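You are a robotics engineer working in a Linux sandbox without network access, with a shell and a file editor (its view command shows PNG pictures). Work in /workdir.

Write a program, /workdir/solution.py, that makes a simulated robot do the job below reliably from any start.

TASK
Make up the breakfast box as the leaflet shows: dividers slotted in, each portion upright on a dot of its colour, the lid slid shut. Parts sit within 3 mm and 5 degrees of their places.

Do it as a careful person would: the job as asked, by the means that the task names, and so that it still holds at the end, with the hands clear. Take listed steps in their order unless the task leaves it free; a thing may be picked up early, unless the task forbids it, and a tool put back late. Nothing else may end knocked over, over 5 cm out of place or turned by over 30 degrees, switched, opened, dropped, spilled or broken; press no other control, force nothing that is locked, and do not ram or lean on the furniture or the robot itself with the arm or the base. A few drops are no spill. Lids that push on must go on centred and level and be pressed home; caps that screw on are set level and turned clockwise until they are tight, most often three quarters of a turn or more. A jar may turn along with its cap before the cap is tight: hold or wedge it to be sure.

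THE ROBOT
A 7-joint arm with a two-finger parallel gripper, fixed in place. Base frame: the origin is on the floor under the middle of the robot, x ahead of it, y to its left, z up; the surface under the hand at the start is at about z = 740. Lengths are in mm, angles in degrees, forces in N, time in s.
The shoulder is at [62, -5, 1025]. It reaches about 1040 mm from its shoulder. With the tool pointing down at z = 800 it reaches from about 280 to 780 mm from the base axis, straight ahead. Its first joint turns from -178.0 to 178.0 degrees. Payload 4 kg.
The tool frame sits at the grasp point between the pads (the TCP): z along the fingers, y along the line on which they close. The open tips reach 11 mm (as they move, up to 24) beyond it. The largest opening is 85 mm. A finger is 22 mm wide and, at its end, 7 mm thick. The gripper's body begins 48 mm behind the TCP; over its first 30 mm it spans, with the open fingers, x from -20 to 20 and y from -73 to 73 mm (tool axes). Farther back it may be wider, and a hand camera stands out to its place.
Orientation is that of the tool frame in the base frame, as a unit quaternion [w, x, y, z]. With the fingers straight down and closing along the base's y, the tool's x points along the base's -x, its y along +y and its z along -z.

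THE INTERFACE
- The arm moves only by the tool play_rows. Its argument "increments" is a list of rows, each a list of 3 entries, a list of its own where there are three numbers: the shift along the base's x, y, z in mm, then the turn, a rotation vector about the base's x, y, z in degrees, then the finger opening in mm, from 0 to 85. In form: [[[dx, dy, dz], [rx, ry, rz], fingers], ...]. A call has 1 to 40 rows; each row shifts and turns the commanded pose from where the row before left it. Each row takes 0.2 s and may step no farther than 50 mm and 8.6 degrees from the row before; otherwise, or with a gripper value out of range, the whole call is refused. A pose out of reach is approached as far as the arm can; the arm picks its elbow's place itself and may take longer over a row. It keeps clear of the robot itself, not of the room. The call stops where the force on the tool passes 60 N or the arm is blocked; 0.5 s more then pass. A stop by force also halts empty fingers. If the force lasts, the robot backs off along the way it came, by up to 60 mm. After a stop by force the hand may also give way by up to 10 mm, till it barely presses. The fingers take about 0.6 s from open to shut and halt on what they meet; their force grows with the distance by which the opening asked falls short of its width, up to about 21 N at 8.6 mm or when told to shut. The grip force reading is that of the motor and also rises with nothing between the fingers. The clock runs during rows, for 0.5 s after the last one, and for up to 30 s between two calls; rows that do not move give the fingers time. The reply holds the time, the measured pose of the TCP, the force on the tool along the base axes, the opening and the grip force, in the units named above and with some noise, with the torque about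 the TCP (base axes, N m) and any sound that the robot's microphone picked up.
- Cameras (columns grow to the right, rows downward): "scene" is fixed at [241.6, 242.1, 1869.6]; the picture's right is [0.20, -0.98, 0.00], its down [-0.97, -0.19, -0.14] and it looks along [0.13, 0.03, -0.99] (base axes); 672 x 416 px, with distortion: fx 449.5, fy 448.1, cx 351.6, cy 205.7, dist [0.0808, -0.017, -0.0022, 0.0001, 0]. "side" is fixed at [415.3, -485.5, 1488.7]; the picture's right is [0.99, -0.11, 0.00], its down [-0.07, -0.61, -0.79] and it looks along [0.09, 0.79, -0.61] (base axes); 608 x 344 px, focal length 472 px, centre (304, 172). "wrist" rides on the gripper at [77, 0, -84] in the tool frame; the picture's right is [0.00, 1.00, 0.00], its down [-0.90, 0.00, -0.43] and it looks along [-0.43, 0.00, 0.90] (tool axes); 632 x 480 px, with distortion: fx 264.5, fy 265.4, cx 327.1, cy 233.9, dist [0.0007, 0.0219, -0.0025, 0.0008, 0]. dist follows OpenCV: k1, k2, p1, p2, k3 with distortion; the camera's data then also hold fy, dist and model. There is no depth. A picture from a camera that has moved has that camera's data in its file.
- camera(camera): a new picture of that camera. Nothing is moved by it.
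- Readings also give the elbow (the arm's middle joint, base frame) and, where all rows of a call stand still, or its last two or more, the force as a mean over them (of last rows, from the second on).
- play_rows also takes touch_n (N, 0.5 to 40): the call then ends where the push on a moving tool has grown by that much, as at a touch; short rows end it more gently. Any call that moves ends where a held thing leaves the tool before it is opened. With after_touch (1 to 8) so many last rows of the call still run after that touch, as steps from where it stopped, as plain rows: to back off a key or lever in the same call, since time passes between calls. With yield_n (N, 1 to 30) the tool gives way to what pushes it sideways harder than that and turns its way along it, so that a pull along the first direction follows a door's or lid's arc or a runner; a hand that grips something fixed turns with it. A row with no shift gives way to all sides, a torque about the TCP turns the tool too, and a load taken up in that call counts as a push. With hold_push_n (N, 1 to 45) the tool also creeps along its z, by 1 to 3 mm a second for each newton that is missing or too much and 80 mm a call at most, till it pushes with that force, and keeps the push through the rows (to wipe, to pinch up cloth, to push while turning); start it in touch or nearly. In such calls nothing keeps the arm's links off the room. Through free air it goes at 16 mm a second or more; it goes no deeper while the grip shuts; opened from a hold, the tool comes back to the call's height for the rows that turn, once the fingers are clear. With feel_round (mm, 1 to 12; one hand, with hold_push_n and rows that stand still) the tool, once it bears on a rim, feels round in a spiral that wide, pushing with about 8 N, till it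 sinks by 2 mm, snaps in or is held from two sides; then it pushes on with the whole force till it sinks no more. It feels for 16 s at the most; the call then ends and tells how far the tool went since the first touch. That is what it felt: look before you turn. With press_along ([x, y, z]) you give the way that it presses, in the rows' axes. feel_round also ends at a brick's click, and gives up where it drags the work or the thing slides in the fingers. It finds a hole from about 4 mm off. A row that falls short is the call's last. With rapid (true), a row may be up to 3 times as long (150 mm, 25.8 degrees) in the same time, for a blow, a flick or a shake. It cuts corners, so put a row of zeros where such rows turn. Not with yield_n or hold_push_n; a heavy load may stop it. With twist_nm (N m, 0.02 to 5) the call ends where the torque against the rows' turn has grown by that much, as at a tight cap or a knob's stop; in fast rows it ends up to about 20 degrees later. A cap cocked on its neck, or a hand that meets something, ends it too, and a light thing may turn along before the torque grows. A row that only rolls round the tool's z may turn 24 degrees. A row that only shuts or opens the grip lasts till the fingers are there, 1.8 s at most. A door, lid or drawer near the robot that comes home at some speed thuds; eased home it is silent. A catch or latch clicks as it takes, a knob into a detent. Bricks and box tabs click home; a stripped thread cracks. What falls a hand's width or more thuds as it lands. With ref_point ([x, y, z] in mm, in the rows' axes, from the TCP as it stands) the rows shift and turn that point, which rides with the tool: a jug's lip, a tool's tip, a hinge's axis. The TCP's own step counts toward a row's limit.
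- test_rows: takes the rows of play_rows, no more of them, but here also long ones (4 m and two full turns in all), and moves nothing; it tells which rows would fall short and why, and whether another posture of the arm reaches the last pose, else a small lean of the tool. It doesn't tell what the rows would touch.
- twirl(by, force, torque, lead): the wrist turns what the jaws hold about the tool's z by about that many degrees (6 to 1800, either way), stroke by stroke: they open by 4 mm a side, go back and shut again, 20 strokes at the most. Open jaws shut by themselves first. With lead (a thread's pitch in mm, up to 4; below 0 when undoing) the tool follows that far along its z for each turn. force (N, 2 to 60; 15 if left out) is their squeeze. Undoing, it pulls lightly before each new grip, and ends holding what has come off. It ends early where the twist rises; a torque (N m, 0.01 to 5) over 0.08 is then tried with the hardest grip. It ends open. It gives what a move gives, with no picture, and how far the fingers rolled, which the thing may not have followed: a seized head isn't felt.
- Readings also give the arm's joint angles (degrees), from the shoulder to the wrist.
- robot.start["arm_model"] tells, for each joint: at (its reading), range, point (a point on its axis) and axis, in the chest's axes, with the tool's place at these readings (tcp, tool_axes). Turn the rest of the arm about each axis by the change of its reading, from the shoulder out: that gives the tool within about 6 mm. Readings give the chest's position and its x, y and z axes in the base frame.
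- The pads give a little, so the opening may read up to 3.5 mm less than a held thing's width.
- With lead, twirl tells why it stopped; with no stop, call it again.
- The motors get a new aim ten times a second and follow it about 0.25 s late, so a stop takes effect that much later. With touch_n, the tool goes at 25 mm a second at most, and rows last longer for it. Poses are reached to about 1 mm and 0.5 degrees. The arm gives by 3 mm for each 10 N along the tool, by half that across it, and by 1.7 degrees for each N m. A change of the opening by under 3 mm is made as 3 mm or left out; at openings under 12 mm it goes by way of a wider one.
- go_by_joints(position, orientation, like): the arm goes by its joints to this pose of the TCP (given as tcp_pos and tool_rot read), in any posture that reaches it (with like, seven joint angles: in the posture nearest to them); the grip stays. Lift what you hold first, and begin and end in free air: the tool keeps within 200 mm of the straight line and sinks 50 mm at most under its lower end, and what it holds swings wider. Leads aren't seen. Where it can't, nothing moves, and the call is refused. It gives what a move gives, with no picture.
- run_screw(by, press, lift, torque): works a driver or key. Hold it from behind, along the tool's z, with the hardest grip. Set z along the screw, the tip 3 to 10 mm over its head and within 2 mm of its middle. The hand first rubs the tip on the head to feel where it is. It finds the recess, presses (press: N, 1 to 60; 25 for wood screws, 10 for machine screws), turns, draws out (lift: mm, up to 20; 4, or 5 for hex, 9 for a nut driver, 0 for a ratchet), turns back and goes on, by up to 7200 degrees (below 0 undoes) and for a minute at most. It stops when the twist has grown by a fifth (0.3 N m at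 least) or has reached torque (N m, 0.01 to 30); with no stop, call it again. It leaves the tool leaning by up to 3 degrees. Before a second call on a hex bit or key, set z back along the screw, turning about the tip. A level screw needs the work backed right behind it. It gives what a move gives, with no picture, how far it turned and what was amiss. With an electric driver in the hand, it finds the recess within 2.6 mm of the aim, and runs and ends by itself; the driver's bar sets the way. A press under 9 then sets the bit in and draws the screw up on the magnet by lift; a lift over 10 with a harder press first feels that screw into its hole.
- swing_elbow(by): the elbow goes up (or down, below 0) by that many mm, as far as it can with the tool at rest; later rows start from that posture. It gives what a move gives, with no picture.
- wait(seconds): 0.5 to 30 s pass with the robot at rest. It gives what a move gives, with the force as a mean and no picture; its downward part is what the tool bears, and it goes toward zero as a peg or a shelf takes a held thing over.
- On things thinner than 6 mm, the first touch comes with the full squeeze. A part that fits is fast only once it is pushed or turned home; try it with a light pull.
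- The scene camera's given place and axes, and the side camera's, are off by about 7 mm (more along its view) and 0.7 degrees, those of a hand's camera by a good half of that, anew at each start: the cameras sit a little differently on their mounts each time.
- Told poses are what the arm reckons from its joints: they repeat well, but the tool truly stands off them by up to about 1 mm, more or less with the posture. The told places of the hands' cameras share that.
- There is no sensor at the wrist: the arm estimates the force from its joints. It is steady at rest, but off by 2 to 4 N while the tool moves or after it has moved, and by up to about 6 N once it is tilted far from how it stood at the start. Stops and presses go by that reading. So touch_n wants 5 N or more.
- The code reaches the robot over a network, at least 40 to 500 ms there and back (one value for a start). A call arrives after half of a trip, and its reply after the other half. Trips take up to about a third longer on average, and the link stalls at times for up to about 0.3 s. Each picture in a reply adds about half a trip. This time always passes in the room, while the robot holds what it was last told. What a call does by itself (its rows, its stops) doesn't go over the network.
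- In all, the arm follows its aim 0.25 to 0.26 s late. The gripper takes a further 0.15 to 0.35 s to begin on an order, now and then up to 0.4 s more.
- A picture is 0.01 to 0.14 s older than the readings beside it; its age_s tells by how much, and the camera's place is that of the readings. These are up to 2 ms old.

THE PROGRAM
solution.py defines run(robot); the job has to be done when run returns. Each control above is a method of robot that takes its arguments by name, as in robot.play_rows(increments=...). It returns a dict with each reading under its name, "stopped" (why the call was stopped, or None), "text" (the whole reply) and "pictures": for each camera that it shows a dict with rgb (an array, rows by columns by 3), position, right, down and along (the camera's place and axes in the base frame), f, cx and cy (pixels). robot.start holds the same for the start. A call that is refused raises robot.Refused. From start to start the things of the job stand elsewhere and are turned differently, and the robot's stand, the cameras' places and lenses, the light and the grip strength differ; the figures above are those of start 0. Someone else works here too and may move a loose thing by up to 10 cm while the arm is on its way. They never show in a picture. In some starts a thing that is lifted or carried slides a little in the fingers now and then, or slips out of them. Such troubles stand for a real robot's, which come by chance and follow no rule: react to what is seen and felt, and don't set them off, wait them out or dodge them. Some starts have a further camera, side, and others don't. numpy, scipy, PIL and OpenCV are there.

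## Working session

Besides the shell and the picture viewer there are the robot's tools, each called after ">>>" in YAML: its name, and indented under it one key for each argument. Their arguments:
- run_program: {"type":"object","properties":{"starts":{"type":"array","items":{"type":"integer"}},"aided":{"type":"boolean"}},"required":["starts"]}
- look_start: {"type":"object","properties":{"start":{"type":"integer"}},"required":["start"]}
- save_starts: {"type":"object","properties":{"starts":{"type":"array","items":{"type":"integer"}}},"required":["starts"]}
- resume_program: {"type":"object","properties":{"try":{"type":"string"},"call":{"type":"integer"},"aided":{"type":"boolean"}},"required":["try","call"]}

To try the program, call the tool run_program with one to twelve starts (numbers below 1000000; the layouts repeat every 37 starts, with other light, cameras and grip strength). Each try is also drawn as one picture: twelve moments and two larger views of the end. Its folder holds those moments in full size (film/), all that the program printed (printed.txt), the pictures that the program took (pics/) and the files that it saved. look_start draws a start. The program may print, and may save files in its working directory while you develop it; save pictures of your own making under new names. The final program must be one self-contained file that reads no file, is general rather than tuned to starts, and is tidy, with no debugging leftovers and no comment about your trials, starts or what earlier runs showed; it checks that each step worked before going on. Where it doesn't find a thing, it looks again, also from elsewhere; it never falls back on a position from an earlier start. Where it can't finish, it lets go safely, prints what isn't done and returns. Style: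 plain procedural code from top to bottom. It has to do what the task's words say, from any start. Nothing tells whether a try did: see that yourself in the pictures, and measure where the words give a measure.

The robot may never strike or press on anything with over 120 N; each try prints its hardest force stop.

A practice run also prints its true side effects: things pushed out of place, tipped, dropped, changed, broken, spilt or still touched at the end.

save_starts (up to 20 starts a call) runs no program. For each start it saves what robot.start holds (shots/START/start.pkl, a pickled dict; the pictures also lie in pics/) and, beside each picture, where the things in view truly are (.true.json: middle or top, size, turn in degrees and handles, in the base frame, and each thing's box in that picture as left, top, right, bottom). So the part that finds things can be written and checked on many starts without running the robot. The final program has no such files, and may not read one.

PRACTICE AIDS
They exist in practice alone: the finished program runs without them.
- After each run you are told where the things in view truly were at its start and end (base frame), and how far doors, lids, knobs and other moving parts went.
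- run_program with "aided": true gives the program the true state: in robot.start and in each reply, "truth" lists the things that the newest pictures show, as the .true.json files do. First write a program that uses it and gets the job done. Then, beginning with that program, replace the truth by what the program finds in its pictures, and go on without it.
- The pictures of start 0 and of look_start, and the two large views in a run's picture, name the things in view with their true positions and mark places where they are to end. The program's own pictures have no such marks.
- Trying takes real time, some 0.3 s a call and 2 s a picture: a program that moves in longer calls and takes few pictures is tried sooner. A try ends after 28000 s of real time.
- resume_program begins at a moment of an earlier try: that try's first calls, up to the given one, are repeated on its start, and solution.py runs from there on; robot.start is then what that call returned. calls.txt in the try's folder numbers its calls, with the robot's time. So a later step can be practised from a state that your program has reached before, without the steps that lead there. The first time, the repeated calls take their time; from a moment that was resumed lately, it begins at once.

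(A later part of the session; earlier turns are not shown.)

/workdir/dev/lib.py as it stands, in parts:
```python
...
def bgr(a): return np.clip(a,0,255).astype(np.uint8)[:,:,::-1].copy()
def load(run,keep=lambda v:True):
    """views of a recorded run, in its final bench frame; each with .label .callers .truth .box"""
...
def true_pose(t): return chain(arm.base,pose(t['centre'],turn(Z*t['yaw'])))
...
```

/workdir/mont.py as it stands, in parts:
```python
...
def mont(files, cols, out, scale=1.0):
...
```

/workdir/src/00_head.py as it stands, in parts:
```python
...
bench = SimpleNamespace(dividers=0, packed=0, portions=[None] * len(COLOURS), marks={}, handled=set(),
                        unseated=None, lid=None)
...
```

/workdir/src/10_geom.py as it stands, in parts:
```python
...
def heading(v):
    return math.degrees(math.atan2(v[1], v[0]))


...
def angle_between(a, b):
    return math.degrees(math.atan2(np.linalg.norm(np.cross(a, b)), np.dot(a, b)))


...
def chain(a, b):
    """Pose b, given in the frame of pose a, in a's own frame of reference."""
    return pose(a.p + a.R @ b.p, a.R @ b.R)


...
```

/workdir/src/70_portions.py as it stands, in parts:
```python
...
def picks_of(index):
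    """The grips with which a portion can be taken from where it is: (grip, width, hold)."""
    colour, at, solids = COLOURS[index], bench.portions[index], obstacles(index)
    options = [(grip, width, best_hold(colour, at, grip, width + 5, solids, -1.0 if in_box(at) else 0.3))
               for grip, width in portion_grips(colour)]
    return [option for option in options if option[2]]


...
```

>>> run_program:
  starts: [20,17,33,6]
  aided: true

```text
start 20: the program ran to its end; ended at 145 s after 89 calls; force stops 0; side effects: none; picture: runs/024_start20/film.png
truly, at the start (base frame, mm): long divider middle [434.0, -40.0, 770.0], turned -90.0 degrees; short divider middle [460.0, 313.0, 770.0], turned 0.0 degrees; short divider middle [460.0, 271.0, 770.0], turned 0.0 degrees; short divider middle [460.0, 229.0, 770.0], turned 0.0 degrees; short divider middle [460.0, 187.0, 770.0], turned 0.0 degrees; strawberry jam jar middle [333.0, -452.0, 772.0], turned -172.0 degrees; marmalade jar middle [350.0, -542.0, 763.0], turned 59.0 degrees; plum jam jar middle [294.0, -342.0, 772.0], turned 3.0 degrees; nut spread jar middle [490.0, -290.0, 772.0], turned 15.0 degrees; biscuit roll middle [598.0, -444.0, 772.0], turned 150.0 degrees; green tea tin middle [521.0, -404.0, 771.0], turned -179.0 degrees; ground coffee tin middle [527.0, -471.0, 771.0], turned -138.0 degrees; creamer tub middle [369.0, -380.0, 769.0], turned 23.0 degrees; creamer tub middle [554.0, -276.0, 769.0], turned 91.0 degrees; sugar drum middle [356.0, -299.0, 769.0], turned -148.0 degrees; sliding lid middle [340.0, -40.0, 760.0], turned -90.0 degrees
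truly, at the end (base frame, mm): long divider middle [434.0, -40.0, 770.0], turned -90.0 degrees; short divider middle [460.0, 313.0, 770.0], turned 0.0 degrees; short divider middle [460.0, 271.0, 770.0], turned 0.0 degrees; short divider middle [460.0, 229.0, 770.0], turned 0.0 degrees; short divider middle [460.0, 187.0, 770.0], turned 0.0 degrees; strawberry jam jar middle [333.0, -452.0, 772.0], turned -172.0 degrees; marmalade jar middle [350.0, -542.0, 763.0], turned 59.0 degrees; plum jam jar middle [294.0, -342.0, 772.0], turned 3.0 degrees; nut spread jar middle [490.0, -290.0, 772.0], turned 15.0 degrees; biscuit roll middle [598.0, -444.0, 772.0], turned 150.0 degrees; green tea tin middle [521.0, -404.0, 771.0], turned -179.0 degrees; ground coffee tin middle [527.0, -471.0, 771.0], turned -138.0 degrees; creamer tub middle [369.0, -380.0, 769.0], turned 23.0 degrees; creamer tub middle [554.0, -276.0, 769.0], turned 91.0 degrees; sugar drum middle [356.0, -299.0, 769.0], turned -148.0 degrees; sliding lid middle [340.0, -40.0, 760.0], turned -90.0 degrees
   STOP s0 51.9 play_rows stopped in row 9: the force on the tool changed by as much a [-17. -99.  44.]
Trouble: the fingers met something beside the divider
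   STOP s0 74.2 play_rows stopped in row 9: the force on the tool changed by as much a [-17. -99.  44.]
Trouble: the fingers met something beside the divider
   STOP s0 96.5 play_rows stopped in row 9: the force on the tool changed by as much a [-17. -99.  44.]
Trouble: the fingers met something beside the divider
   STOP s0 119.1 play_rows stopped in row 9: the force on the tool changed by as much a [-17. -99.  44.]
Trouble: the fingers met something beside the divider
   STOP s0 141.3 play_rows stopped in row 9: the force on the tool changed by as much a [-16. -99.  44.]
Trouble: the fingers met something beside the divider
Not done: the long divider, short divider 1, short divider 2, short divider 3, short divider 4, the red portion, the orange portion, the purple portion, the brown portion, the yellow portion, the green portion, the black portion, the white portion, the white portion, the pink portion, the lid
box [-231.5  -78.1    0. ] 0.1 stra 516.0,-89.8; marm 606.0,-72.8; plum 406.0,-128.8; nut  354.0,3.2; bisc 508.0,111.2; gree 468.0,34.2; grou 535.0,40.2; crea 444.0,-53.8; crea 340.0,67.2; suga 363.0,-66.8; lid [ 232.  -114.8    4.8]
box at [0. 0. 0.] 0.0 cpu 9

start 17: the program ran to its end; ended at 471 s after 321 calls; force stops 0; side effects: none; picture: runs/024_start17/film.png
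truly, at the start (base frame, mm): long divider middle [434.0, 60.0, 770.0], turned -90.0 degrees; short divider middle [460.0, 413.0, 770.0], turned 0.0 degrees; short divider middle [460.0, 371.0, 770.0], turned 0.0 degrees; short divider middle [460.0, 329.0, 770.0], turned 0.0 degrees; short divider middle [460.0, 287.0, 770.0], turned 0.0 degrees; strawberry jam jar middle [374.0, -193.0, 772.0], turned -96.0 degrees; marmalade jar middle [379.0, -299.0, 772.0], turned -126.0 degrees; plum jam jar middle [550.0, -445.0, 759.0], turned -4.0 degrees; nut spread jar middle [312.0, -277.0, 772.0], turned -125.0 degrees; biscuit roll middle [565.0, -175.0, 772.0], turned -90.0 degrees; green tea tin middle [445.0, -455.0, 762.0], turned 179.0 degrees; ground coffee tin middle [292.0, -210.0, 771.0], turned 69.0 degrees; creamer tub middle [366.0, -433.0, 758.0], turned -173.0 degrees; creamer tub middle [476.0, -258.0, 769.0], turned -140.0 degrees; sugar drum middle [404.0, -420.0, 759.0], turned -2.0 degrees; sliding lid middle [340.0, 60.0, 760.0], turned -90.0 degrees
truly, at the end (base frame, mm): long divider middle [532.0, 63.0, 772.0], turned -84.0 degrees; short divider middle [520.0, 159.0, 772.0], turned 7.0 degrees; short divider middle [535.0, 32.0, 772.0], turned 7.0 degrees; short divider middle [460.0, 313.0, 765.0], turned -1.0 degrees; short divider middle [528.0, 95.0, 772.0], turned 6.0 degrees; strawberry jam jar middle [374.0, -193.0, 772.0], turned -96.0 degrees; marmalade jar middle [379.0, -299.0, 772.0], turned -126.0 degrees; plum jam jar middle [550.0, -445.0, 759.0], turned -4.0 degrees; nut spread jar middle [312.0, -277.0, 772.0], turned -126.0 degrees; biscuit roll middle [565.0, -175.0, 772.0], turned -90.0 degrees; green tea tin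 middle [445.0, -455.0, 762.0], turned 179.0 degrees; ground coffee tin middle [292.0, -210.0, 771.0], turned 69.0 degrees; creamer tub middle [366.0, -433.0, 758.0], turned -173.0 degrees; creamer tub middle [476.0, -258.0, 769.0], turned -140.0 degrees; sugar drum middle [404.0, -420.0, 759.0], turned -2.0 degrees; sliding lid middle [340.0, 60.0, 760.0], turned -90.0 degrees
s0 check 0.83 [-0.   0.3 -0.4]
s1 held divide 0.78 [-1.1 -0.1  0. ] [0.  0.2 0.1] true-seen [2.1 0.6 2.3]
s1 check 0.81 [-0.   0.  -0.5]
s2 check 0.75 [-0.  -0.5 -0.6]
   STOP s3 192.3 play_rows stopped in row 6: the force on the tool changed by as much a [ 33. -16.  82.]
Trouble: the divider did not go down into its slots
   STOP s3 202.3 play_rows stopped in row 9: the force on the tool changed by as much a [-272.  -91.   54.]
s3 check 0.75 [ 0.   0.1 -0.6]
Trouble: no divider was found
Trouble: no divider was found
Trouble: no divider was found
Trouble: no divider was found
Trouble: no divider was found
Not done: short divider 4, the red portion, the orange portion, the purple portion, the brown portion, the yellow portion, the green portion, the black portion, the white portion, the white portion, the pink portion, the lid
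box [-71.9 -18.    0. ] 14.4 stra 152.1,-185.5; marm 256.0,-207.1; plum 440.0,-77.8 TILT 90; nut  218.0,-266.5; bisc 182.2,3.9; gree 423.5,-182.0; grou 148.1,-269.2; crea 382.5,-253.0 TILT 90; crea 240.4,-102.9; suga 379.4,-213.0 TILT 90; lid [  26.6 -187.5    3.9]
box at [-3.1 -1.3  0.3] 6.6 cpu 39

start 33: the program ran to its end; ended at 1043 s after 540 calls; force stops 0; side effects: none; picture: runs/024_start33/film.png
truly, at the start (base frame, mm): long divider middle [300.0, 385.0, 770.0], turned -45.0 degrees; short divider middle [69.0, 653.0, 770.0], turned 45.0 degrees; short divider middle [98.0, 623.0, 770.0], turned 45.0 degrees; short divider middle [128.0, 593.0, 770.0], turned 45.0 degrees; short divider middle [158.0, 564.0, 770.0], turned 45.0 degrees; strawberry jam jar middle [482.0, 87.0, 772.0], turned 29.0 degrees; marmalade jar middle [609.0, 121.0, 772.0], turned 170.0 degrees; plum jam jar middle [649.0, 40.0, 763.0], turned 113.0 degrees; nut spread jar middle [596.0, -13.0, 759.0], turned 46.0 degrees; biscuit roll middle [549.0, 189.0, 772.0], turned 139.0 degrees; green tea tin middle [772.0, 151.0, 759.0], turned 36.0 degrees; ground coffee tin middle [628.0, 271.0, 771.0], turned -103.0 degrees; creamer tub middle [503.0, 262.0, 769.0], turned 13.0 degrees; creamer tub middle [426.0, 121.0, 769.0], turned 87.0 degrees; sugar drum middle [454.0, 28.0, 769.0], turned -39.0 degrees; sliding lid middle [233.0, 318.0, 760.0], turned -45.0 degrees
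truly, at the end (base frame, mm): long divider middle [371.0, 454.0, 772.0], turned -45.0 degrees; short divider middle [302.0, 522.0, 772.0], turned 45.0 degrees; short divider middle [438.0, 387.0, 772.0], turned 45.0 degrees; short divider middle [393.0, 432.0, 772.0], turned 45.0 degrees; short divider middle [348.0, 477.0, 772.0], turned 45.0 degrees; strawberry jam jar middle [302.0, 566.0, 778.0], turned -89.0 degrees; marmalade jar middle [347.0, 522.0, 778.0], turned 34.0 degrees; plum jam jar middle [393.0, 476.0, 778.0], turned -146.0 degrees; nut spread jar middle [534.0, 94.0, 772.0], turned 167.0 degrees; biscuit roll middle [550.0, 189.0, 772.0], turned 139.0 degrees; green tea tin middle [772.0, 151.0, 759.0], turned 36.0 degrees; ground coffee tin middle [628.0, 271.0, 771.0], turned -103.0 degrees; creamer tub middle [503.0, 262.0, 769.0], turned 13.0 degrees; creamer tub middle [426.0, 121.0, 769.0], turned 87.0 degrees; sugar drum middle [454.0, 28.0, 769.0], turned -39.0 degrees; sliding lid middle [233.0, 318.0, 760.0], turned -45.0 degrees
s0 check 0.91 [-0.   0.3 -0. ]
s1 check 0.81 [ 0.   0.1 -0.3]
s2 check 0.76 [-0.   0.  -0.2]
s3 check 0.74 [ 0.   0.3 -0.4]
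s4 check 0.69 [ 0.   0.2 -0.4]
p0 hover 0.55 0.5 [-1.4 -0.5 -0. ] room 11.05 tilt 0.0
   STOP p0 316.4 play_rows stopped in row 6: the held thing left the tool; the commande [ 287. -158.  124.]
Trouble: the red portion slipped out of the fingers
p0 check 0.81 0.68 [ 0.6 -1.4 -0. ]
p1 held orange 0.47 [-0.9  0.7 -0.1] [-0. -0.  0.] true-seen [ 2.2 -1.3  2.4]
p1 set [-0.1  1.1  2.1] [0.4 0.2 5.1]
p2 held purple 0.39 [-0.  0.  0.] [ 0. -0.  0.] true-seen [ 0.8 -0.3  2.7]
p2 set [-0.3  0.4  2.9] [ 0.7 -1.7  6.8]
p3 lettering [0.026] []
p3 at [ 490.9 -171.5    4. ] err [ 1.2 -0.5 -0.2] tilt 90.0 90
p3 hover 0.59 0.34 [2.4 1.3 0.1] room 6.86 tilt 35.0
p3 held brown  0.57 [-0.6  0.7 -0.1] [ 0. -0. -0.] true-seen [ 3.7 -1.4 -2.7]
   STOP p3 602.4 play_rows stopped in row 3: the force on the tool changed by as much a [ 364. -133.   33.]
p3 set [-1.   1.2  4.3] [-2.1 -2.   3.5]
p3 lettering [] [0.026, 0.007, 0.01]
p3 at [ 371.4 -139.2   17. ] err [ 1.2  0.2 -0.2] tilt 0.0 180
Trouble: the brown portion was missed
p3 inspect 3 0.89 [-0.3  0.5  5.7]
p3 lettering [] [0.006, 0.009]
p3 at [ 369.3 -138.4   17. ] err [-0.9  0.9 -0.2] tilt 180.0 180
Trouble: the brown portion was missed
p3 inspect 3 0.87 [-1.   0.6  6.4]
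p3 lettering [] [0.006, 0.002]
p3 at [ 369.6 -138.3   17. ] err [-0.6  1.  -0.2] tilt 180.0 180
Trouble: the brown portion was missed
p3 inspect 3 0.88 [-1.1  0.6  7.4]
p3 lettering [] [0.006, 0.002]
p3 at [ 369.6 -138.4   17. ] err [-0.7  0.9 -0.2] tilt 180.0 180
Trouble: the brown portion was missed
p3 inspect 3 0.86 [-0.9  0.6  6. ]
p3 lettering [] [0.006, 0.002]
p3 at [ 369.7 -138.2   17. ] err [-0.5  1.1 -0.2] tilt 180.0 180
Trouble: the brown portion was missed
Not done: the brown portion, the yellow portion, the green portion, the black portion, the white portion, the white portion, the pink portion, the lid
box [-0.4 -0.4  0. ] 0.2 stra 0.8,-1.0; marm -0.2,-0.5; plum 0.8,-0.7; nut  242.1,-108.4 TILT 180; bisc 186.5,-29.7; gree 370.7,35.8 TILT 90; grou 184.0,19.4; crea 101.7,-11.0; crea 146.4,-165.3; suga 231.8,-211.6; lid [  -1.4 -193.6    5.2]
box at [0.2 0.5 0.5] 0.0 cpu 172

start 6: the program ran to its end; ended at 1267 s after 724 calls; force stops 0; side effects: none; picture: runs/024_start6/film.png
truly, at the start (base frame, mm): long divider middle [441.0, 455.0, 770.0], turned -45.0 degrees; short divider middle [210.0, 723.0, 770.0], turned 45.0 degrees; short divider middle [240.0, 694.0, 770.0], turned 45.0 degrees; short divider middle [270.0, 664.0, 770.0], turned 45.0 degrees; short divider middle [299.0, 634.0, 770.0], turned 45.0 degrees; strawberry jam jar middle [645.0, 216.0, 772.0], turned -45.0 degrees; marmalade jar middle [689.0, 73.0, 772.0], turned 11.0 degrees; plum jam jar middle [786.0, 106.0, 759.0], turned -131.0 degrees; nut spread jar middle [564.0, 184.0, 772.0], turned -169.0 degrees; biscuit roll middle [706.0, 183.0, 772.0], turned -37.0 degrees; green tea tin middle [875.0, 198.0, 762.0], turned -42.0 degrees;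 ground coffee tin middle [762.0, 237.0, 771.0], turned -16.0 degrees; creamer tub middle [635.0, 120.0, 769.0], turned -122.0 degrees; creamer tub middle [682.0, 328.0, 769.0], turned -54.0 degrees; sugar drum middle [597.0, 254.0, 769.0], turned -24.0 degrees; sliding lid middle [375.0, 389.0, 760.0], turned -45.0 degrees
truly, at the end (base frame, mm): long divider middle [512.0, 522.0, 772.0], turned -45.0 degrees; short divider middle [445.0, 590.0, 772.0], turned 45.0 degrees; short divider middle [535.0, 499.0, 772.0], turned 45.0 degrees; short divider middle [581.0, 454.0, 772.0], turned 45.0 degrees; short divider middle [490.0, 545.0, 772.0], turned 45.0 degrees; strawberry jam jar middle [445.0, 635.0, 778.0], turned 150.0 degrees; marmalade jar middle [490.0, 589.0, 778.0], turned 41.0 degrees; plum jam jar middle [535.0, 545.0, 778.0], turned 26.0 degrees; nut spread jar middle [581.0, 498.0, 778.0], turned -125.0 degrees; biscuit roll middle [625.0, 454.0, 778.0], turned -142.0 degrees; green tea tin middle [399.0, 591.0, 777.0], turned -117.0 degrees; ground coffee tin middle [445.0, 545.0, 777.0], turned 74.0 degrees; creamer tub middle [489.0, 500.0, 775.0], turned -77.0 degrees; creamer tub middle [536.0, 454.0, 775.0], turned 141.0 degrees; sugar drum middle [580.0, 409.0, 775.0], turned -69.0 degrees; sliding lid middle [516.0, 520.0, 818.0], turned -45.0 degrees
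   STOP s0 69.2 play_rows stopped in row 12: the force on the tool changed by as much  [-18.   1.  70.]
Trouble: the divider did not go down into its slots
s0 check 0.86 [-0.   0.6 -0.8]
s1 check 0.74 [ 0.  -0.1 -0.3]
s2 check 0.78 [ 0.   0.4 -0.4]
s3 check 0.77 [-0.   0.2 -0.4]
s4 check 0.73 [-0.  -0.1 -0.5]
p1 check 0.72 0.72 [ 1.1 -1.4  0. ]
p2 lettering [0.02] []
p2 at [ 490.5 -104.5    4. ] err [ 1.  -1.7  1.2] tilt 90.0 90
p2 at [308.8 -79.   13. ] err [ 0.9 -1.3  1.2] tilt 90.0 90
p2 held purple 0.44 [-0.3  0.1  0.2] [-0. -0. -0.] true-seen [0.  0.6 0.3]
p2 hover 0.46 0.65 [-0.5 -0.5 -0. ] room 20.55 tilt 15.0
p2 held purple 0.43 [0.4 0.4 0.2] [ 0. -0.  0.] true-seen [ 0.4 -1.7  0.5]
p3 held brown  0.44 [-0.6  0.3  0. ] [-0.   0.1  0. ] true-seen [ 1.5 -0.   0.7]
p5 at [488.7  23.7   7. ] err [ 1.1 -1.5  1.2] tilt 0.0 0
p5 set [ 0.8 -0.1  0.6] [-0.6  1.3  3.6]
p5 set [-0.4  0.6 -0.1] [0.1 2.8 3.5]
p6 set [ 1.1 -0.2 -0.4] [0.  0.8 0.7]
p8 set [0.7 0.3 0.1] [0.3 1.4 1.4]
p8 check 0.6 0.74 [1.1 0.7 0. ]
shut grip [1.  0.  0.3] -13.0
shut box 0.74 [-0.8  0.2  0.6] 0.95
shut in 0.5 [-0.   0.4 -0.1] [ 0.6  1.3 -1.2]
shut gap 0.75 [134.1  -0.4  65.9]
shut gap 0.67 [ 3.5  0.7 66.3]
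The breakfast box is made up.
box [ 2.2 -1.3  0. ] -0.1 stra 0.3,-0.0; marm 0.6,-0.7; plum -0.5,0.1; nut  1.3,-0.5; bisc -0.5,-0.5; gree -1.1,0.3; grou -0.0,0.4; crea -1.1,-0.2; crea 0.7,0.5; suga -0.4,-0.1; lid [ 3.8  1.  61.8]
box at [ 3.5 -1.9  1.1] -0.2 cpu 87
```

```bash
cd /workdir && cat > dev/t32.py <<'E'
exec(open('/workdir/dev/lib.py').read())
V=load('024_start17',lambda v:v.label in('s2','s3'))
ims=[]
for k,v in enumerate(V):
    if v.label in('s2','s3'):
        print(k,v.label,v.callers[1:4],round(v.time),'box',v.box.p,round(heading(v.box.R[:,0]),2),[ (true_pose(t).p.round(),t['yaw'],t['tilt']) for t in v.truth if 'long' in t['name']])
        if v.label=='s3' and len(ims)<9: ims.append(bgr(v.rgb))
mont(ims,3,'/workdir/v/a.png',0.9)
E
python3 dev/t32.py
```

```text
19 s2 ['look_at', 'find_divider', 'take_divider'] 123 box [-0.44  1.55  0.39] -0.32 [(array([ 1.,  1., 16.]), -90.0, 0)]
20 s2 ['look_at', 'find_divider', 'take_divider'] 126 box [-0.44  1.55  0.39] -0.32 [(array([ 1.,  1., 16.]), -90.0, 0)]
21 s2 ['take_divider', 'slot_divider', 'attempt'] 130 box [-0.44  1.55  0.39] -0.32 [(array([ 1.,  1., 16.]), -90.0, 0)]
22 s2 ['slot_divider', 'attempt', 'attempt'] 143 box [-0.44  1.55  0.39] -0.32 [(array([ 1.,  1., 16.]), -90.0, 0)]
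23 s2 ['check_divider', 'slot_divider', 'attempt'] 160 box [-0.31  1.32  0.43] -0.35 [(array([ 1.,  1., 16.]), -90.0, 0)]
24 s3 ['look_at', 'find_divider', 'take_divider'] 164 box [-0.41  1.62  0.35] -0.36 [(array([ 1.,  1., 16.]), -90.0, 0)]
25 s3 ['look_at', 'find_divider', 'take_divider'] 167 box [-0.41  1.62  0.35] -0.36 [(array([ 1.,  1., 16.]), -90.0, 0)]
26 s3 ['take_divider', 'slot_divider', 'attempt'] 171 box [-0.41  1.62  0.35] -0.36 [(array([ 1.,  1., 16.]), -90.0, 0)]
27 s3 ['slot_divider', 'attempt', 'attempt'] 184 box [-0.41  1.62  0.35] -0.36 [(array([ 1.,  1., 16.]), -90.0, 0)]
28 s3 ['look_at', 'find_divider', 'take_divider'] 212 box [-0.37  1.45  0.37] -0.36 [(array([-2., -1., 16.]), -84.0, 0)]
29 s3 ['look_at', 'find_divider', 'take_divider'] 214 box [-0.37  1.45  0.37] -0.36 [(array([-2., -1., 16.]), -84.0, 0)]
30 s3 ['take_divider', 'slot_divider', 'attempt'] 219 box [-0.37  1.45  0.37] -0.36 [(array([-2., -1., 16.]), -84.0, 0)]
31 s3 ['slot_divider', 'attempt', 'attempt'] 232 box [-0.37  1.45  0.37] -0.36 [(array([-2., -1., 16.]), -84.0, 0)]
32 s3 ['check_divider', 'slot_divider', 'attempt'] 249 box [-3.09 -1.38  0.41] 6.46 [(array([-2., -1., 16.]), -84.0, 0)]
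```

View /workdir/v/a.png

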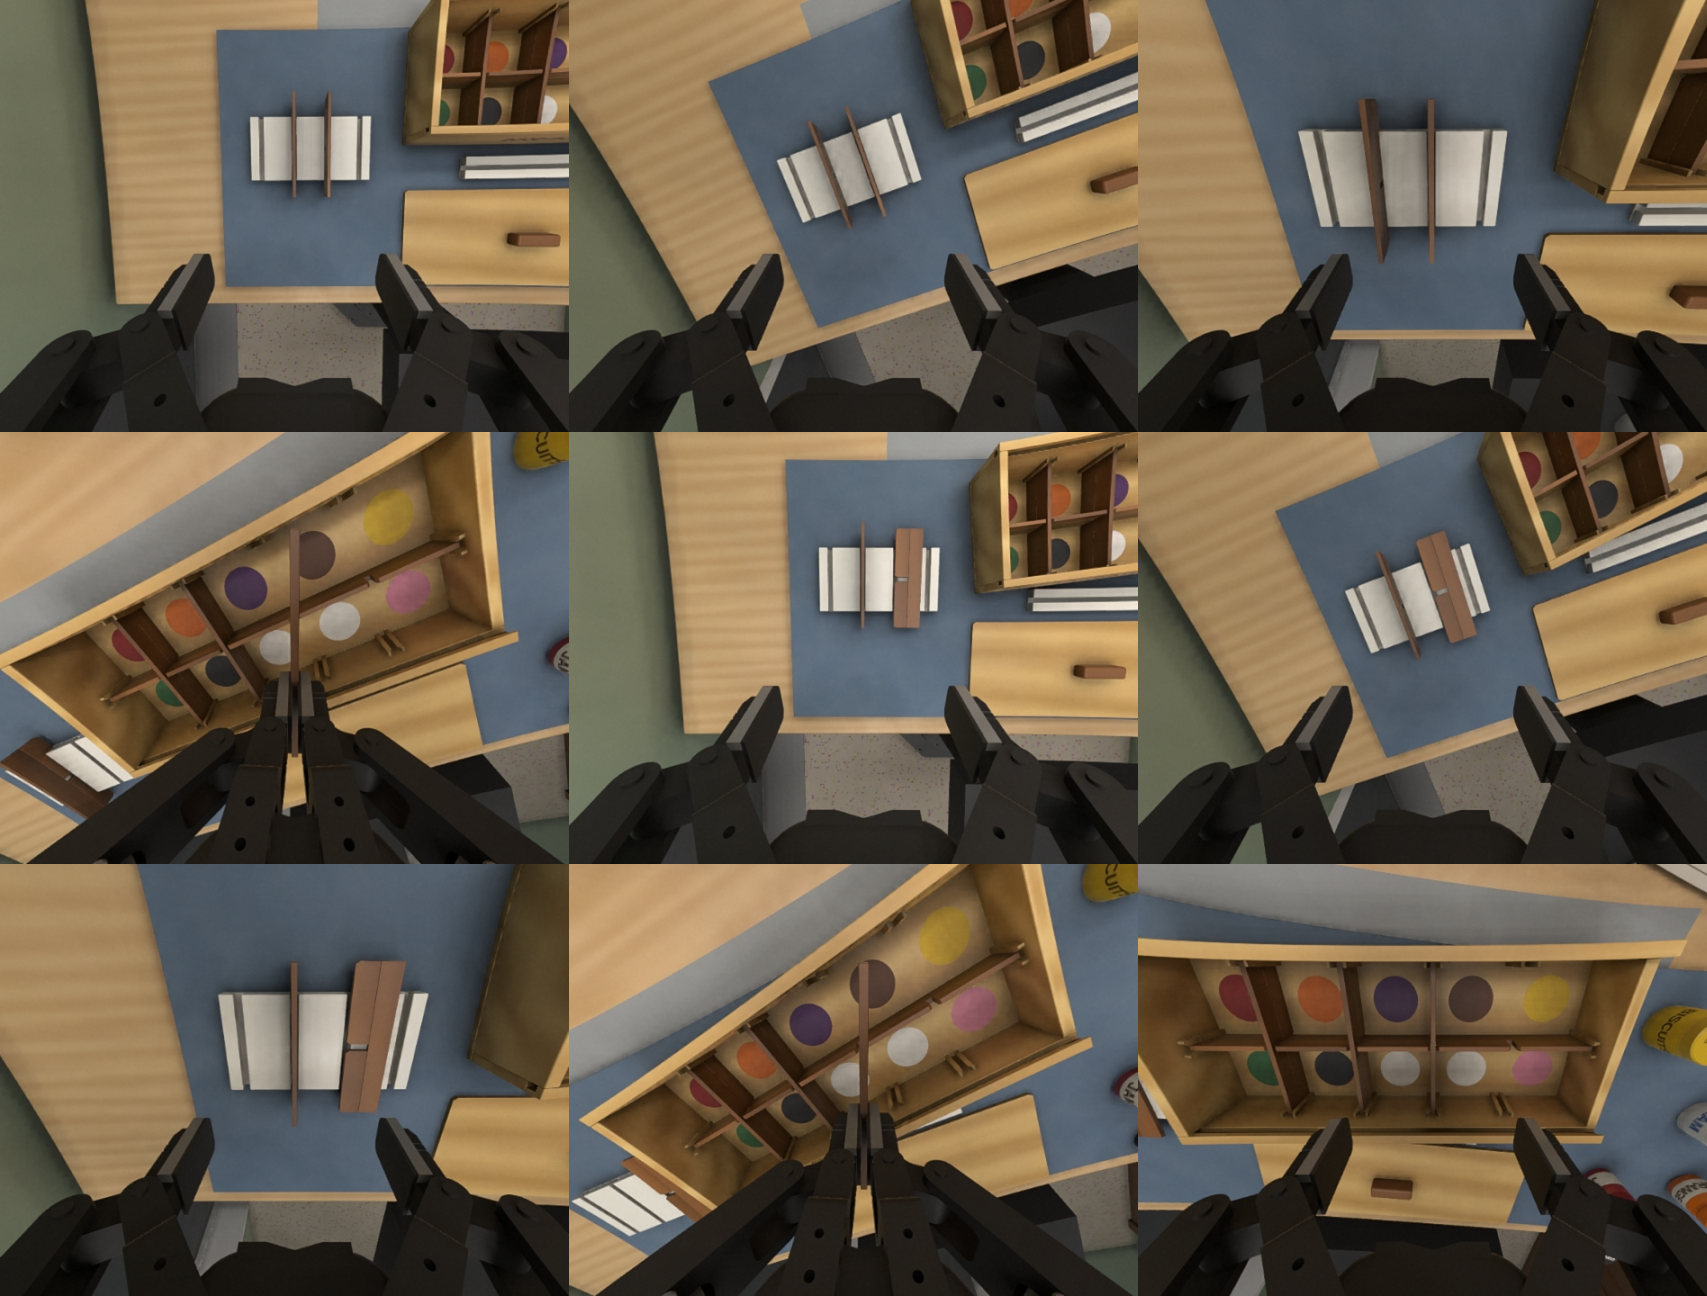

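```bash
cd /workdir && awk '$2>180 && $2<206' runs/024_start17/calls.txt; cat > solution.py <<'E'
def run(robot):
    print({k:v for k,v in robot.start.items() if k in('tcp_pos','tool_rot','force','gripper_width','grasp_force','wrist_torque')})
    print([ (t['centre'],t['yaw'],t['tilt'],t['foot_top_z']) for t in robot.start.get('truth',[]) if 'divider' in t['name']])
    r=robot.camera(camera='wrist')
    print([ (t['centre'],t['yaw'],t['tilt'],t['foot_top_z']) for t in r['truth'] if 'divider' in t['name']])
    r=robot.play_rows(increments=[[[0,0,10],[0,0,0],0]]*4)
    print(r['text'])
    print([ (t['centre'],t['yaw'],t['tilt'],t['foot_top_z']) for t in r['truth'] if 'divider' in t['name']])
    r=robot.camera(camera='wrist')
    print([ (t['centre'],t['yaw'],t['tilt'],t['foot_top_z']) for t in r['truth'] if 'divider' in t['name']])
E
```

```text
116 183.0 s play_rows
117 184.1 s wait
118 184.3 s camera
119 185.3 s play_rows
120 187.4 s play_rows
121 190.4 s play_rows
122 192.3 s play_rows
123 195.5 s play_rows
124 198.3 s play_rows
125 199.8 s play_rows
126 202.3 s play_rows
127 203.7 s play_rows
128 205.8 s play_rows
```

>>> resume_program:
  try: "024_start17"
  call: 121
  aided: true

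```text
start 17: the program ran to its end; ended at 192 s after 3 calls; force stops 0; side effects: bb cross2 is still touched; picture: runs/025_start17/film.png
truly, at the start (base frame, mm): long divider middle [434.0, 60.0, 770.0], turned -90.0 degrees; short divider middle [460.0, 413.0, 770.0], turned 0.0 degrees; short divider middle [460.0, 371.0, 770.0], turned 0.0 degrees; short divider middle [460.0, 329.0, 770.0], turned 0.0 degrees; short divider middle [460.0, 287.0, 770.0], turned 0.0 degrees; strawberry jam jar middle [374.0, -193.0, 772.0], turned -96.0 degrees; marmalade jar middle [379.0, -299.0, 772.0], turned -126.0 degrees; plum jam jar middle [550.0, -445.0, 759.0], turned -4.0 degrees; nut spread jar middle [312.0, -277.0, 772.0], turned -125.0 degrees; biscuit roll middle [565.0, -175.0, 772.0], turned -90.0 degrees; green tea tin middle [445.0, -455.0, 762.0], turned 179.0 degrees; ground coffee tin middle [292.0, -210.0, 771.0], turned 69.0 degrees; creamer tub middle [366.0, -433.0, 758.0], turned -173.0 degrees; creamer tub middle [476.0, -258.0, 769.0], turned -140.0 degrees; sugar drum middle [404.0, -420.0, 759.0], turned -2.0 degrees; sliding lid middle [340.0, 60.0, 760.0], turned -90.0 degrees
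truly, at the end (base frame, mm): long divider middle [529.0, 60.0, 772.0], turned -83.0 degrees; short divider middle [516.0, 156.0, 772.0], turned 8.0 degrees; short divider middle [460.0, 371.0, 770.0], turned 0.0 degrees; short divider middle [534.0, 29.0, 853.0], turned 0.0 degrees; short divider middle [525.0, 92.0, 772.0], turned 7.0 degrees; strawberry jam jar middle [374.0, -193.0, 772.0], turned -96.0 degrees; marmalade jar middle [379.0, -299.0, 772.0], turned -126.0 degrees; plum jam jar middle [550.0, -445.0, 759.0], turned -4.0 degrees; nut spread jar middle [312.0, -277.0, 772.0], turned -126.0 degrees; biscuit roll middle [565.0, -175.0, 772.0], turned -90.0 degrees; green tea tin middle [445.0, -455.0, 762.0], turned 179.0 degrees; ground coffee tin middle [292.0, -210.0, 771.0], turned 69.0 degrees; creamer tub middle [366.0, -433.0, 758.0], turned -173.0 degrees; creamer tub middle [476.0, -258.0, 769.0], turned -140.0 degrees; sugar drum middle [404.0, -420.0, 759.0], turned -2.0 degrees; sliding lid middle [340.0, 60.0, 760.0], turned -90.0 degrees
{'tcp_pos': [516.7, 28.7, 845.0], 'tool_rot': [0.001, 1.0, -0.006, -0.002], 'force': [-0.9, -1.5, -3.0], 'wrist_torque': [0.23, -0.32, -0.48], 'gripper_width': 4.3, 'grasp_force': 40.2}
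[([530.0, 60.0, 772.0], -84.0, 0, [755.0, 789.0]), ([519.0, 156.0, 772.0], 6.0, 0, [755.0, 789.0]), ([460.0, 371.0, 770.0], 0.0, 0, [753.0, 787.0]), ([534.0, 28.0, 813.0], -2.0, 5, [790.0, 835.0]), ([527.0, 92.0, 772.0], 6.0, 0, [755.0, 789.0])]
[([530.0, 60.0, 772.0], -84.0, 0, [755.0, 789.0]), ([519.0, 156.0, 772.0], 6.0, 0, [755.0, 789.0]), ([460.0, 371.0, 770.0], 0.0, 0, [753.0, 787.0]), ([534.0, 28.0, 813.0], -2.0, 5, [790.0, 835.0]), ([527.0, 92.0, 772.0], 6.0, 0, [755.0, 789.0])]
time: 192.1
tcp_pos: [516.8, 29.2, 884.9]
tool_rot: [0.001, 1.0, 0.001, -0.003]
force: [-1.3, -1.6, -1.3]
wrist_torque: [0.26, -0.16, 0.05]
gripper_width: 4.0
grasp_force: 39.8
joint angles: [-10.4, 32.2, -21.0, 97.2, 13.8, 53.4, -15.9]
elbow: [277.9, -46.0, 1381.9]
joints allow a turn about the tool's z of: [230.0, -240.0]
chest position: [-0.1, -0.1, 1024.8]
chest axes: [[1.0, 0.0, 0.0], [0.0, 1.0, 0.0], [0.0, 0.0, 1.0]]
[([529.0, 60.0, 772.0], -83.0, 0, [755.0, 789.0]), ([516.0, 156.0, 772.0], 8.0, 0, [755.0, 789.0]), ([460.0, 371.0, 770.0], 0.0, 0, [753.0, 787.0]), ([534.0, 29.0, 852.0], 0.0, 5, [830.0, 875.0]), ([525.0, 92.0, 772.0], 7.0, 0, [755.0, 789.0])]
[([529.0, 60.0, 772.0], -83.0, 0, [755.0, 789.0]), ([516.0, 156.0, 772.0], 8.0, 0, [755.0, 789.0]), ([460.0, 371.0, 770.0], 0.0, 0, [753.0, 787.0]), ([534.0, 29.0, 853.0], 0.0, 5, [830.0, 875.0]), ([525.0, 92.0, 772.0], 7.0, 0, [755.0, 789.0])]
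```

```bash
cd /workdir && cat > dev/t33.py <<'E'
exec(open('/workdir/dev/lib.py').read())
for run in sys.argv[1:]:
  V=load(run,lambda v:False)
  for k,v in enumerate(V):
    if v.held and v.on_hand:
        P=chain(v.tool,v.held.pose); t=min(v.truth,key=lambda t:np.linalg.norm(true_pose(t).p-P.p))
        print(k,v.label,v.callers[1],round(v.time),t['name'][:8],'true-model',(true_pose(t).p-P.p).round(1),'tilt',t['tilt'],round(angle_between(P.R[:,2],Z)),'w',v.width)
E
python3 dev/t33.py 024_start17 024_start33; cat > solution.py <<'E'
def run(robot):
    print({k:v for k,v in robot.start.items() if k in('tcp_pos','tool_rot','force','gripper_width','wrist_torque')})
    print([ (t['centre'],t['yaw'],t['tilt'],t['foot_top_z']) for t in robot.start.get('truth',[]) if 'divider' in t['name']])
    for k in range(10):
        r=robot.play_rows(increments=[[[0,0,0],[0,0,2.5],0]])
        print(r['force'],r['wrist_torque'],[ (t['centre'],t['yaw'],t['tilt'],t['foot_top_z']) for t in r['truth'] if 'divider' in t['name'] and (t['centre'][2]>790 or 'long' in t['name'])])
E
```

```text
12 s0 slot_divider 60 long div true-model [ 0.8 -0.4  0.7] tilt 0 0 w 4.0
17 s1 slot_divider 101 short di true-model [ 0.9  0.7 -2.3] tilt 2 0 w 4.0
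22 s2 slot_divider 143 short di true-model [ 0.1  0.1 -0.1] tilt 0 0 w 4.0
27 s3 slot_divider 184 short di true-model [ 1.   0.8 -0.1] tilt 0 0 w 4.0
31 s3 slot_divider 232 short di true-model [0.2 1.1 0.1] tilt 0 0 w 4.0
12 s0 slot_divider 60 long div true-model [-0.2 -0.8  0.3] tilt 0 0 w 3.8
17 s1 slot_divider 105 short di true-model [0.4 0.  0.9] tilt 0 0 w 3.8
22 s2 slot_divider 149 short di true-model [ 0.1 -0.1  2. ] tilt 0 0 w 3.8
27 s3 slot_divider 194 short di true-model [ 0.8 -0.2  1.3] tilt 0 0 w 3.8
32 s4 slot_divider 239 short di true-model [-0.7 -0.2  0.3] tilt 0 0 w 3.8
41 p0 put_portion 314 strawber true-model [-0.7  0.1  0.2] tilt 1 0 w 37.8
49 p0 put_portion 376 strawber true-model [-0.8 -0.6  0.8] tilt 0 0 w 38.1
50 p0 put_portion 386 strawber true-model [-0.4 -0.7  0.4] tilt 0 0 w 38.1
55 p1 put_portion 435 marmalad true-model [-1.6 -0.5  1.8] tilt 1 0 w 37.8
56 p1 put_portion 446 marmalad true-model [-0.5 -1.3 -2.3] tilt 0 0 w 37.1
61 p2 put_portion 497 plum jam true-model [-0.9  0.1  1.2] tilt 0 0 w 37.8
62 p2 put_portion 503 plum jam true-model [-0.2 -0.6 -2.8] tilt 0 0 w 37.1
70 p3 put_portion 581 nut spre true-model [-4.1 -0.7  0.6] tilt 90 90 w 37.8
71 p3 put_portion 594 nut spre true-model [-0.4  0.5  2.4] tilt 180 0 w 37.8
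```

>>> resume_program:
  try: "024_start17"
  call: 120
  aided: true

```text
start 17: the program ran to its end; ended at 196 s after 10 calls; force stops 0; side effects: bb cross2 is still touched; picture: runs/026_start17/film.png
truly, at the start (base frame, mm): long divider middle [434.0, 60.0, 770.0], turned -90.0 degrees; short divider middle [460.0, 413.0, 770.0], turned 0.0 degrees; short divider middle [460.0, 371.0, 770.0], turned 0.0 degrees; short divider middle [460.0, 329.0, 770.0], turned 0.0 degrees; short divider middle [460.0, 287.0, 770.0], turned 0.0 degrees; strawberry jam jar middle [374.0, -193.0, 772.0], turned -96.0 degrees; marmalade jar middle [379.0, -299.0, 772.0], turned -126.0 degrees; plum jam jar middle [550.0, -445.0, 759.0], turned -4.0 degrees; nut spread jar middle [312.0, -277.0, 772.0], turned -125.0 degrees; biscuit roll middle [565.0, -175.0, 772.0], turned -90.0 degrees; green tea tin middle [445.0, -455.0, 762.0], turned 179.0 degrees; ground coffee tin middle [292.0, -210.0, 771.0], turned 69.0 degrees; creamer tub middle [366.0, -433.0, 758.0], turned -173.0 degrees; creamer tub middle [476.0, -258.0, 769.0], turned -140.0 degrees; sugar drum middle [404.0, -420.0, 759.0], turned -2.0 degrees; sliding lid middle [340.0, 60.0, 760.0], turned -90.0 degrees
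truly, at the end (base frame, mm): long divider middle [533.0, 66.0, 772.0], turned -84.0 degrees; short divider middle [521.0, 162.0, 772.0], turned 7.0 degrees; short divider middle [460.0, 371.0, 770.0], turned 0.0 degrees; short divider middle [536.0, 35.0, 812.0], turned -2.0 degrees; short divider middle [530.0, 98.0, 772.0], turned 6.0 degrees; strawberry jam jar middle [374.0, -193.0, 772.0], turned -96.0 degrees; marmalade jar middle [379.0, -299.0, 772.0], turned -126.0 degrees; plum jam jar middle [550.0, -445.0, 759.0], turned -4.0 degrees; nut spread jar middle [312.0, -277.0, 772.0], turned -126.0 degrees; biscuit roll middle [565.0, -175.0, 772.0], turned -90.0 degrees; green tea tin middle [445.0, -455.0, 762.0], turned 179.0 degrees; ground coffee tin middle [292.0, -210.0, 771.0], turned 69.0 degrees; creamer tub middle [366.0, -433.0, 758.0], turned -173.0 degrees; creamer tub middle [476.0, -258.0, 769.0], turned -140.0 degrees; sugar drum middle [404.0, -420.0, 759.0], turned -2.0 degrees; sliding lid middle [340.0, 60.0, 760.0], turned -90.0 degrees
{'tcp_pos': [518.6, 36.0, 844.1], 'tool_rot': [0.0, 0.975, -0.221, -0.003], 'force': [-1.0, 0.0, -1.0], 'wrist_torque': [0.0, -0.21, 0.1], 'gripper_width': 4.0}
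[([534.0, 60.0, 772.0], -90.0, 0, [755.0, 789.0]), ([535.0, 157.0, 772.0], 0.0, 0, [755.0, 789.0]), ([460.0, 371.0, 770.0], 0.0, 0, [753.0, 787.0]), ([535.0, 28.0, 816.0], -26.0, 0, [798.0, 833.0]), ([535.0, 92.0, 772.0], 0.0, 0, [755.0, 789.0])]
[-0.8, -0.7, -1.9] [0.06, -0.18, 0.05] [([534.0, 60.0, 772.0], -90.0, 0, [755.0, 789.0]), ([534.0, 29.0, 812.0], -23.0, 5, [790.0, 835.0])]
[0.0, -1.0, -1.9] [0.14, -0.06, 0.01] [([534.0, 60.0, 772.0], -90.0, 0, [755.0, 789.0]), ([535.0, 29.0, 812.0], -20.0, 5, [790.0, 835.0])]
[-0.7, -1.0, -1.7] [0.09, -0.15, 0.04] [([534.0, 60.0, 772.0], -90.0, 0, [755.0, 789.0]), ([535.0, 30.0, 812.0], -18.0, 5, [790.0, 835.0])]
[-0.7, -0.6, -1.3] [0.01, -0.12, 0.08] [([534.0, 60.0, 772.0], -90.0, 0, [755.0, 789.0]), ([535.0, 31.0, 812.0], -15.0, 5, [790.0, 835.0])]
[-1.4, -0.9, -1.7] [0.17, -0.17, 0.17] [([534.0, 60.0, 772.0], -90.0, 0, [755.0, 789.0]), ([535.0, 31.0, 812.0], -13.0, 5, [790.0, 835.0])]
[-2.5, -2.7, 0.3] [0.04, -0.07, -0.12] [([534.0, 60.0, 772.0], -90.0, 0, [755.0, 789.0]), ([535.0, 31.0, 813.0], -11.0, 5, [790.0, 835.0])]
[-0.9, -3.3, 0.0] [-0.14, 0.08, -0.29] [([535.0, 61.0, 772.0], -90.0, 0, [755.0, 789.0]), ([535.0, 30.0, 813.0], -9.0, 5, [790.0, 835.0])]
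[-0.6, -2.1, -1.9] [0.08, -0.33, -0.24] [([535.0, 64.0, 772.0], -88.0, 0, [755.0, 789.0]), ([536.0, 33.0, 813.0], -7.0, 5, [790.0, 835.0])]
[-2.6, -0.2, -0.3] [-0.01, -0.13, -0.44] [([533.0, 66.0, 772.0], -86.0, 0, [755.0, 789.0]), ([535.0, 34.0, 813.0], -4.0, 5, [790.0, 835.0])]
[-0.3, -1.3, -1.4] [0.17, -0.15, -0.52] [([533.0, 66.0, 772.0], -84.0, 0, [755.0, 789.0]), ([536.0, 35.0, 812.0], -2.0, 5, [790.0, 835.0])]
```

```bash
cd /workdir && cat > dev/t34.py <<'E'
exec(open('/workdir/dev/lib.py').read())
V=load('024_start33',lambda v:v.label=='p3')
ims=[]
for k,v in enumerate(V):
    if v.label=='p3' and k<82:
        print(k,v.callers[1:3],round(v.time),v.tool.p.round(),round(angle_between(v.tool.R[:,2],-Z)))
for k in (66,67,68,71,73,74): ims.append(bgr(V[k].rgb))
mont(ims,3,'/workdir/v/a.png',1)
v=V[74]; bench.portions=v.portions; bench.packed=3; bench.box=v.box
print(v.portions[3].p,v.portions[3].R[:,2])
P=picks_of(3)
for g,w,h in P: print(g.p.round(1),g.R[:,2].round(2),w,round(h.room,1),h.tool.p.round(1))
E
python3 dev/t34.py
```

```text
64 ['look_at', 'inspect'] 533 [ 367. -167.  116.] 30
65 ['look_at', 'inspect'] 542 [ 487. -292.  117.] 30
66 ['look_at', 'find_top'] 554 [ 309. -178.  104.] 40
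67 ['look_at', 'free_spots'] 560 [ 268. -182.  222.] 20
68 ['look_at', 'free_spots'] 563 [ 349. -182.  222.] 20
69 ['take_portion', 'pack'] 570 [ 479. -172.   85.] 35
70 ['put_portion', 'pack'] 581 [ 480. -171.   39.] 35
71 ['put_portion', 'pack'] 594 [ 364. -135.  104.] 55
72 ['look_at', 'inspect'] 613 [ 257. -161.  112.] 30
73 ['look_at', 'inspect'] 618 [ 397. -256.  112.] 30
74 ['take_portion', 'pack'] 631 [ 371. -141.  114.] 0
75 ['look_at', 'survey'] 650 [ 300. -242.  261.] 25
76 ['look_at', 'survey'] 656 [ 389. -237.  251.] 25
77 ['look_at', 'survey'] 662 [400. -88. 246.] 25
78 ['look_at', 'survey'] 666 [ 319. -101.  240.] 25
79 ['look_at', 'survey'] 679 [ 469. -156.  237.] 25
80 ['look_at', 'survey'] 683 [ 230. -161.  235.] 25
81 ['look_at', 'survey'] 686 [ 370. -171.  234.] 25
[ 371.38 -139.17   17.  ] [ 0. -0.  1.]
[ 9.3  0.  16.1] [-0.71  0.   -0.71] 38.0 5.4 [ 362.4 -136.8   33.1]
[ 8.5  0.  18. ] [-0.64  0.   -0.77] 38.0 7.4 [ 369.2 -131.    35. ]
[ 7.6  0.  19.8] [-0.57  0.   -0.82] 38.0 13.9 [ 369.4 -131.9   36.8]
[ 6.6  0.  21.5] [-0.5   0.   -0.87] 38.0 21.4 [ 369.7 -132.8   38.5]
[ 5.6  0.  23. ] [-0.42  0.   -0.91] 38.0 22.9 [ 369.9 -133.8   40. ]
[ 4.5  0.  24.3] [-0.34  0.   -0.94] 38.0 24.3 [ 370.2 -134.8   41.3]
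[ 3.4  0.  25.3] [-0.26  0.   -0.97] 38.0 25.7 [ 370.5 -135.9   42.3]
[ 2.3  0.  26.1] [-0.17  0.   -0.98] 38.0 27.0 [ 370.8 -137.    43.1]
[ 1.1  0.  26.5] [-0.09  0.   -1.  ] 38.0 28.1 [ 371.1 -138.1   43.5]
[ 0.   0.  26.7] [ 0.  0. -1.] 38.0 29.2 [ 371.4 -139.2   43.7]
[-1.1  0.  26.5] [ 0.09  0.   -1.  ] 38.0 28.1 [ 370.8 -138.2   43.5]
[-2.3  0.  26.1] [ 0.17  0.   -0.98] 38.0 27.0 [ 370.2 -137.2   43.1]
[-3.4  0.  25.3] [ 0.26  0.   -0.97] 38.0 25.7 [ 369.7 -136.2   42.3]
[-4.5  0.  24.3] [ 0.34  0.   -0.94] 38.0 24.3 [ 368.2 -136.    41.3]
[-5.6  0.  23. ] [ 0.42  0.   -0.91] 38.0 22.9 [ 367.4 -135.2   40. ]
[-6.6  0.  21.5] [ 0.5   0.   -0.87] 38.0 21.4 [ 365.7 -135.9   38.5]
[-7.6  0.  19.8] [ 0.57  0.   -0.82] 38.0 19.9 [ 364.1 -137.2   36.8]
[-8.5  0.  18. ] [ 0.64  0.   -0.77] 38.0 18.5 [ 364.1 -134.9   35. ]
[-9.3  0.  16.1] [ 0.71  0.   -0.71] 38.0 17.1 [ 363.3 -134.5   33.1]
[-10.1   0.   14. ] [ 0.77  0.   -0.64] 38.0 13.5 [ 364.3 -132.    31. ]
[-10.8   0.   12. ] [ 0.82  0.   -0.57] 38.0 5.7 [ 362.  -133.8   29. ]
```

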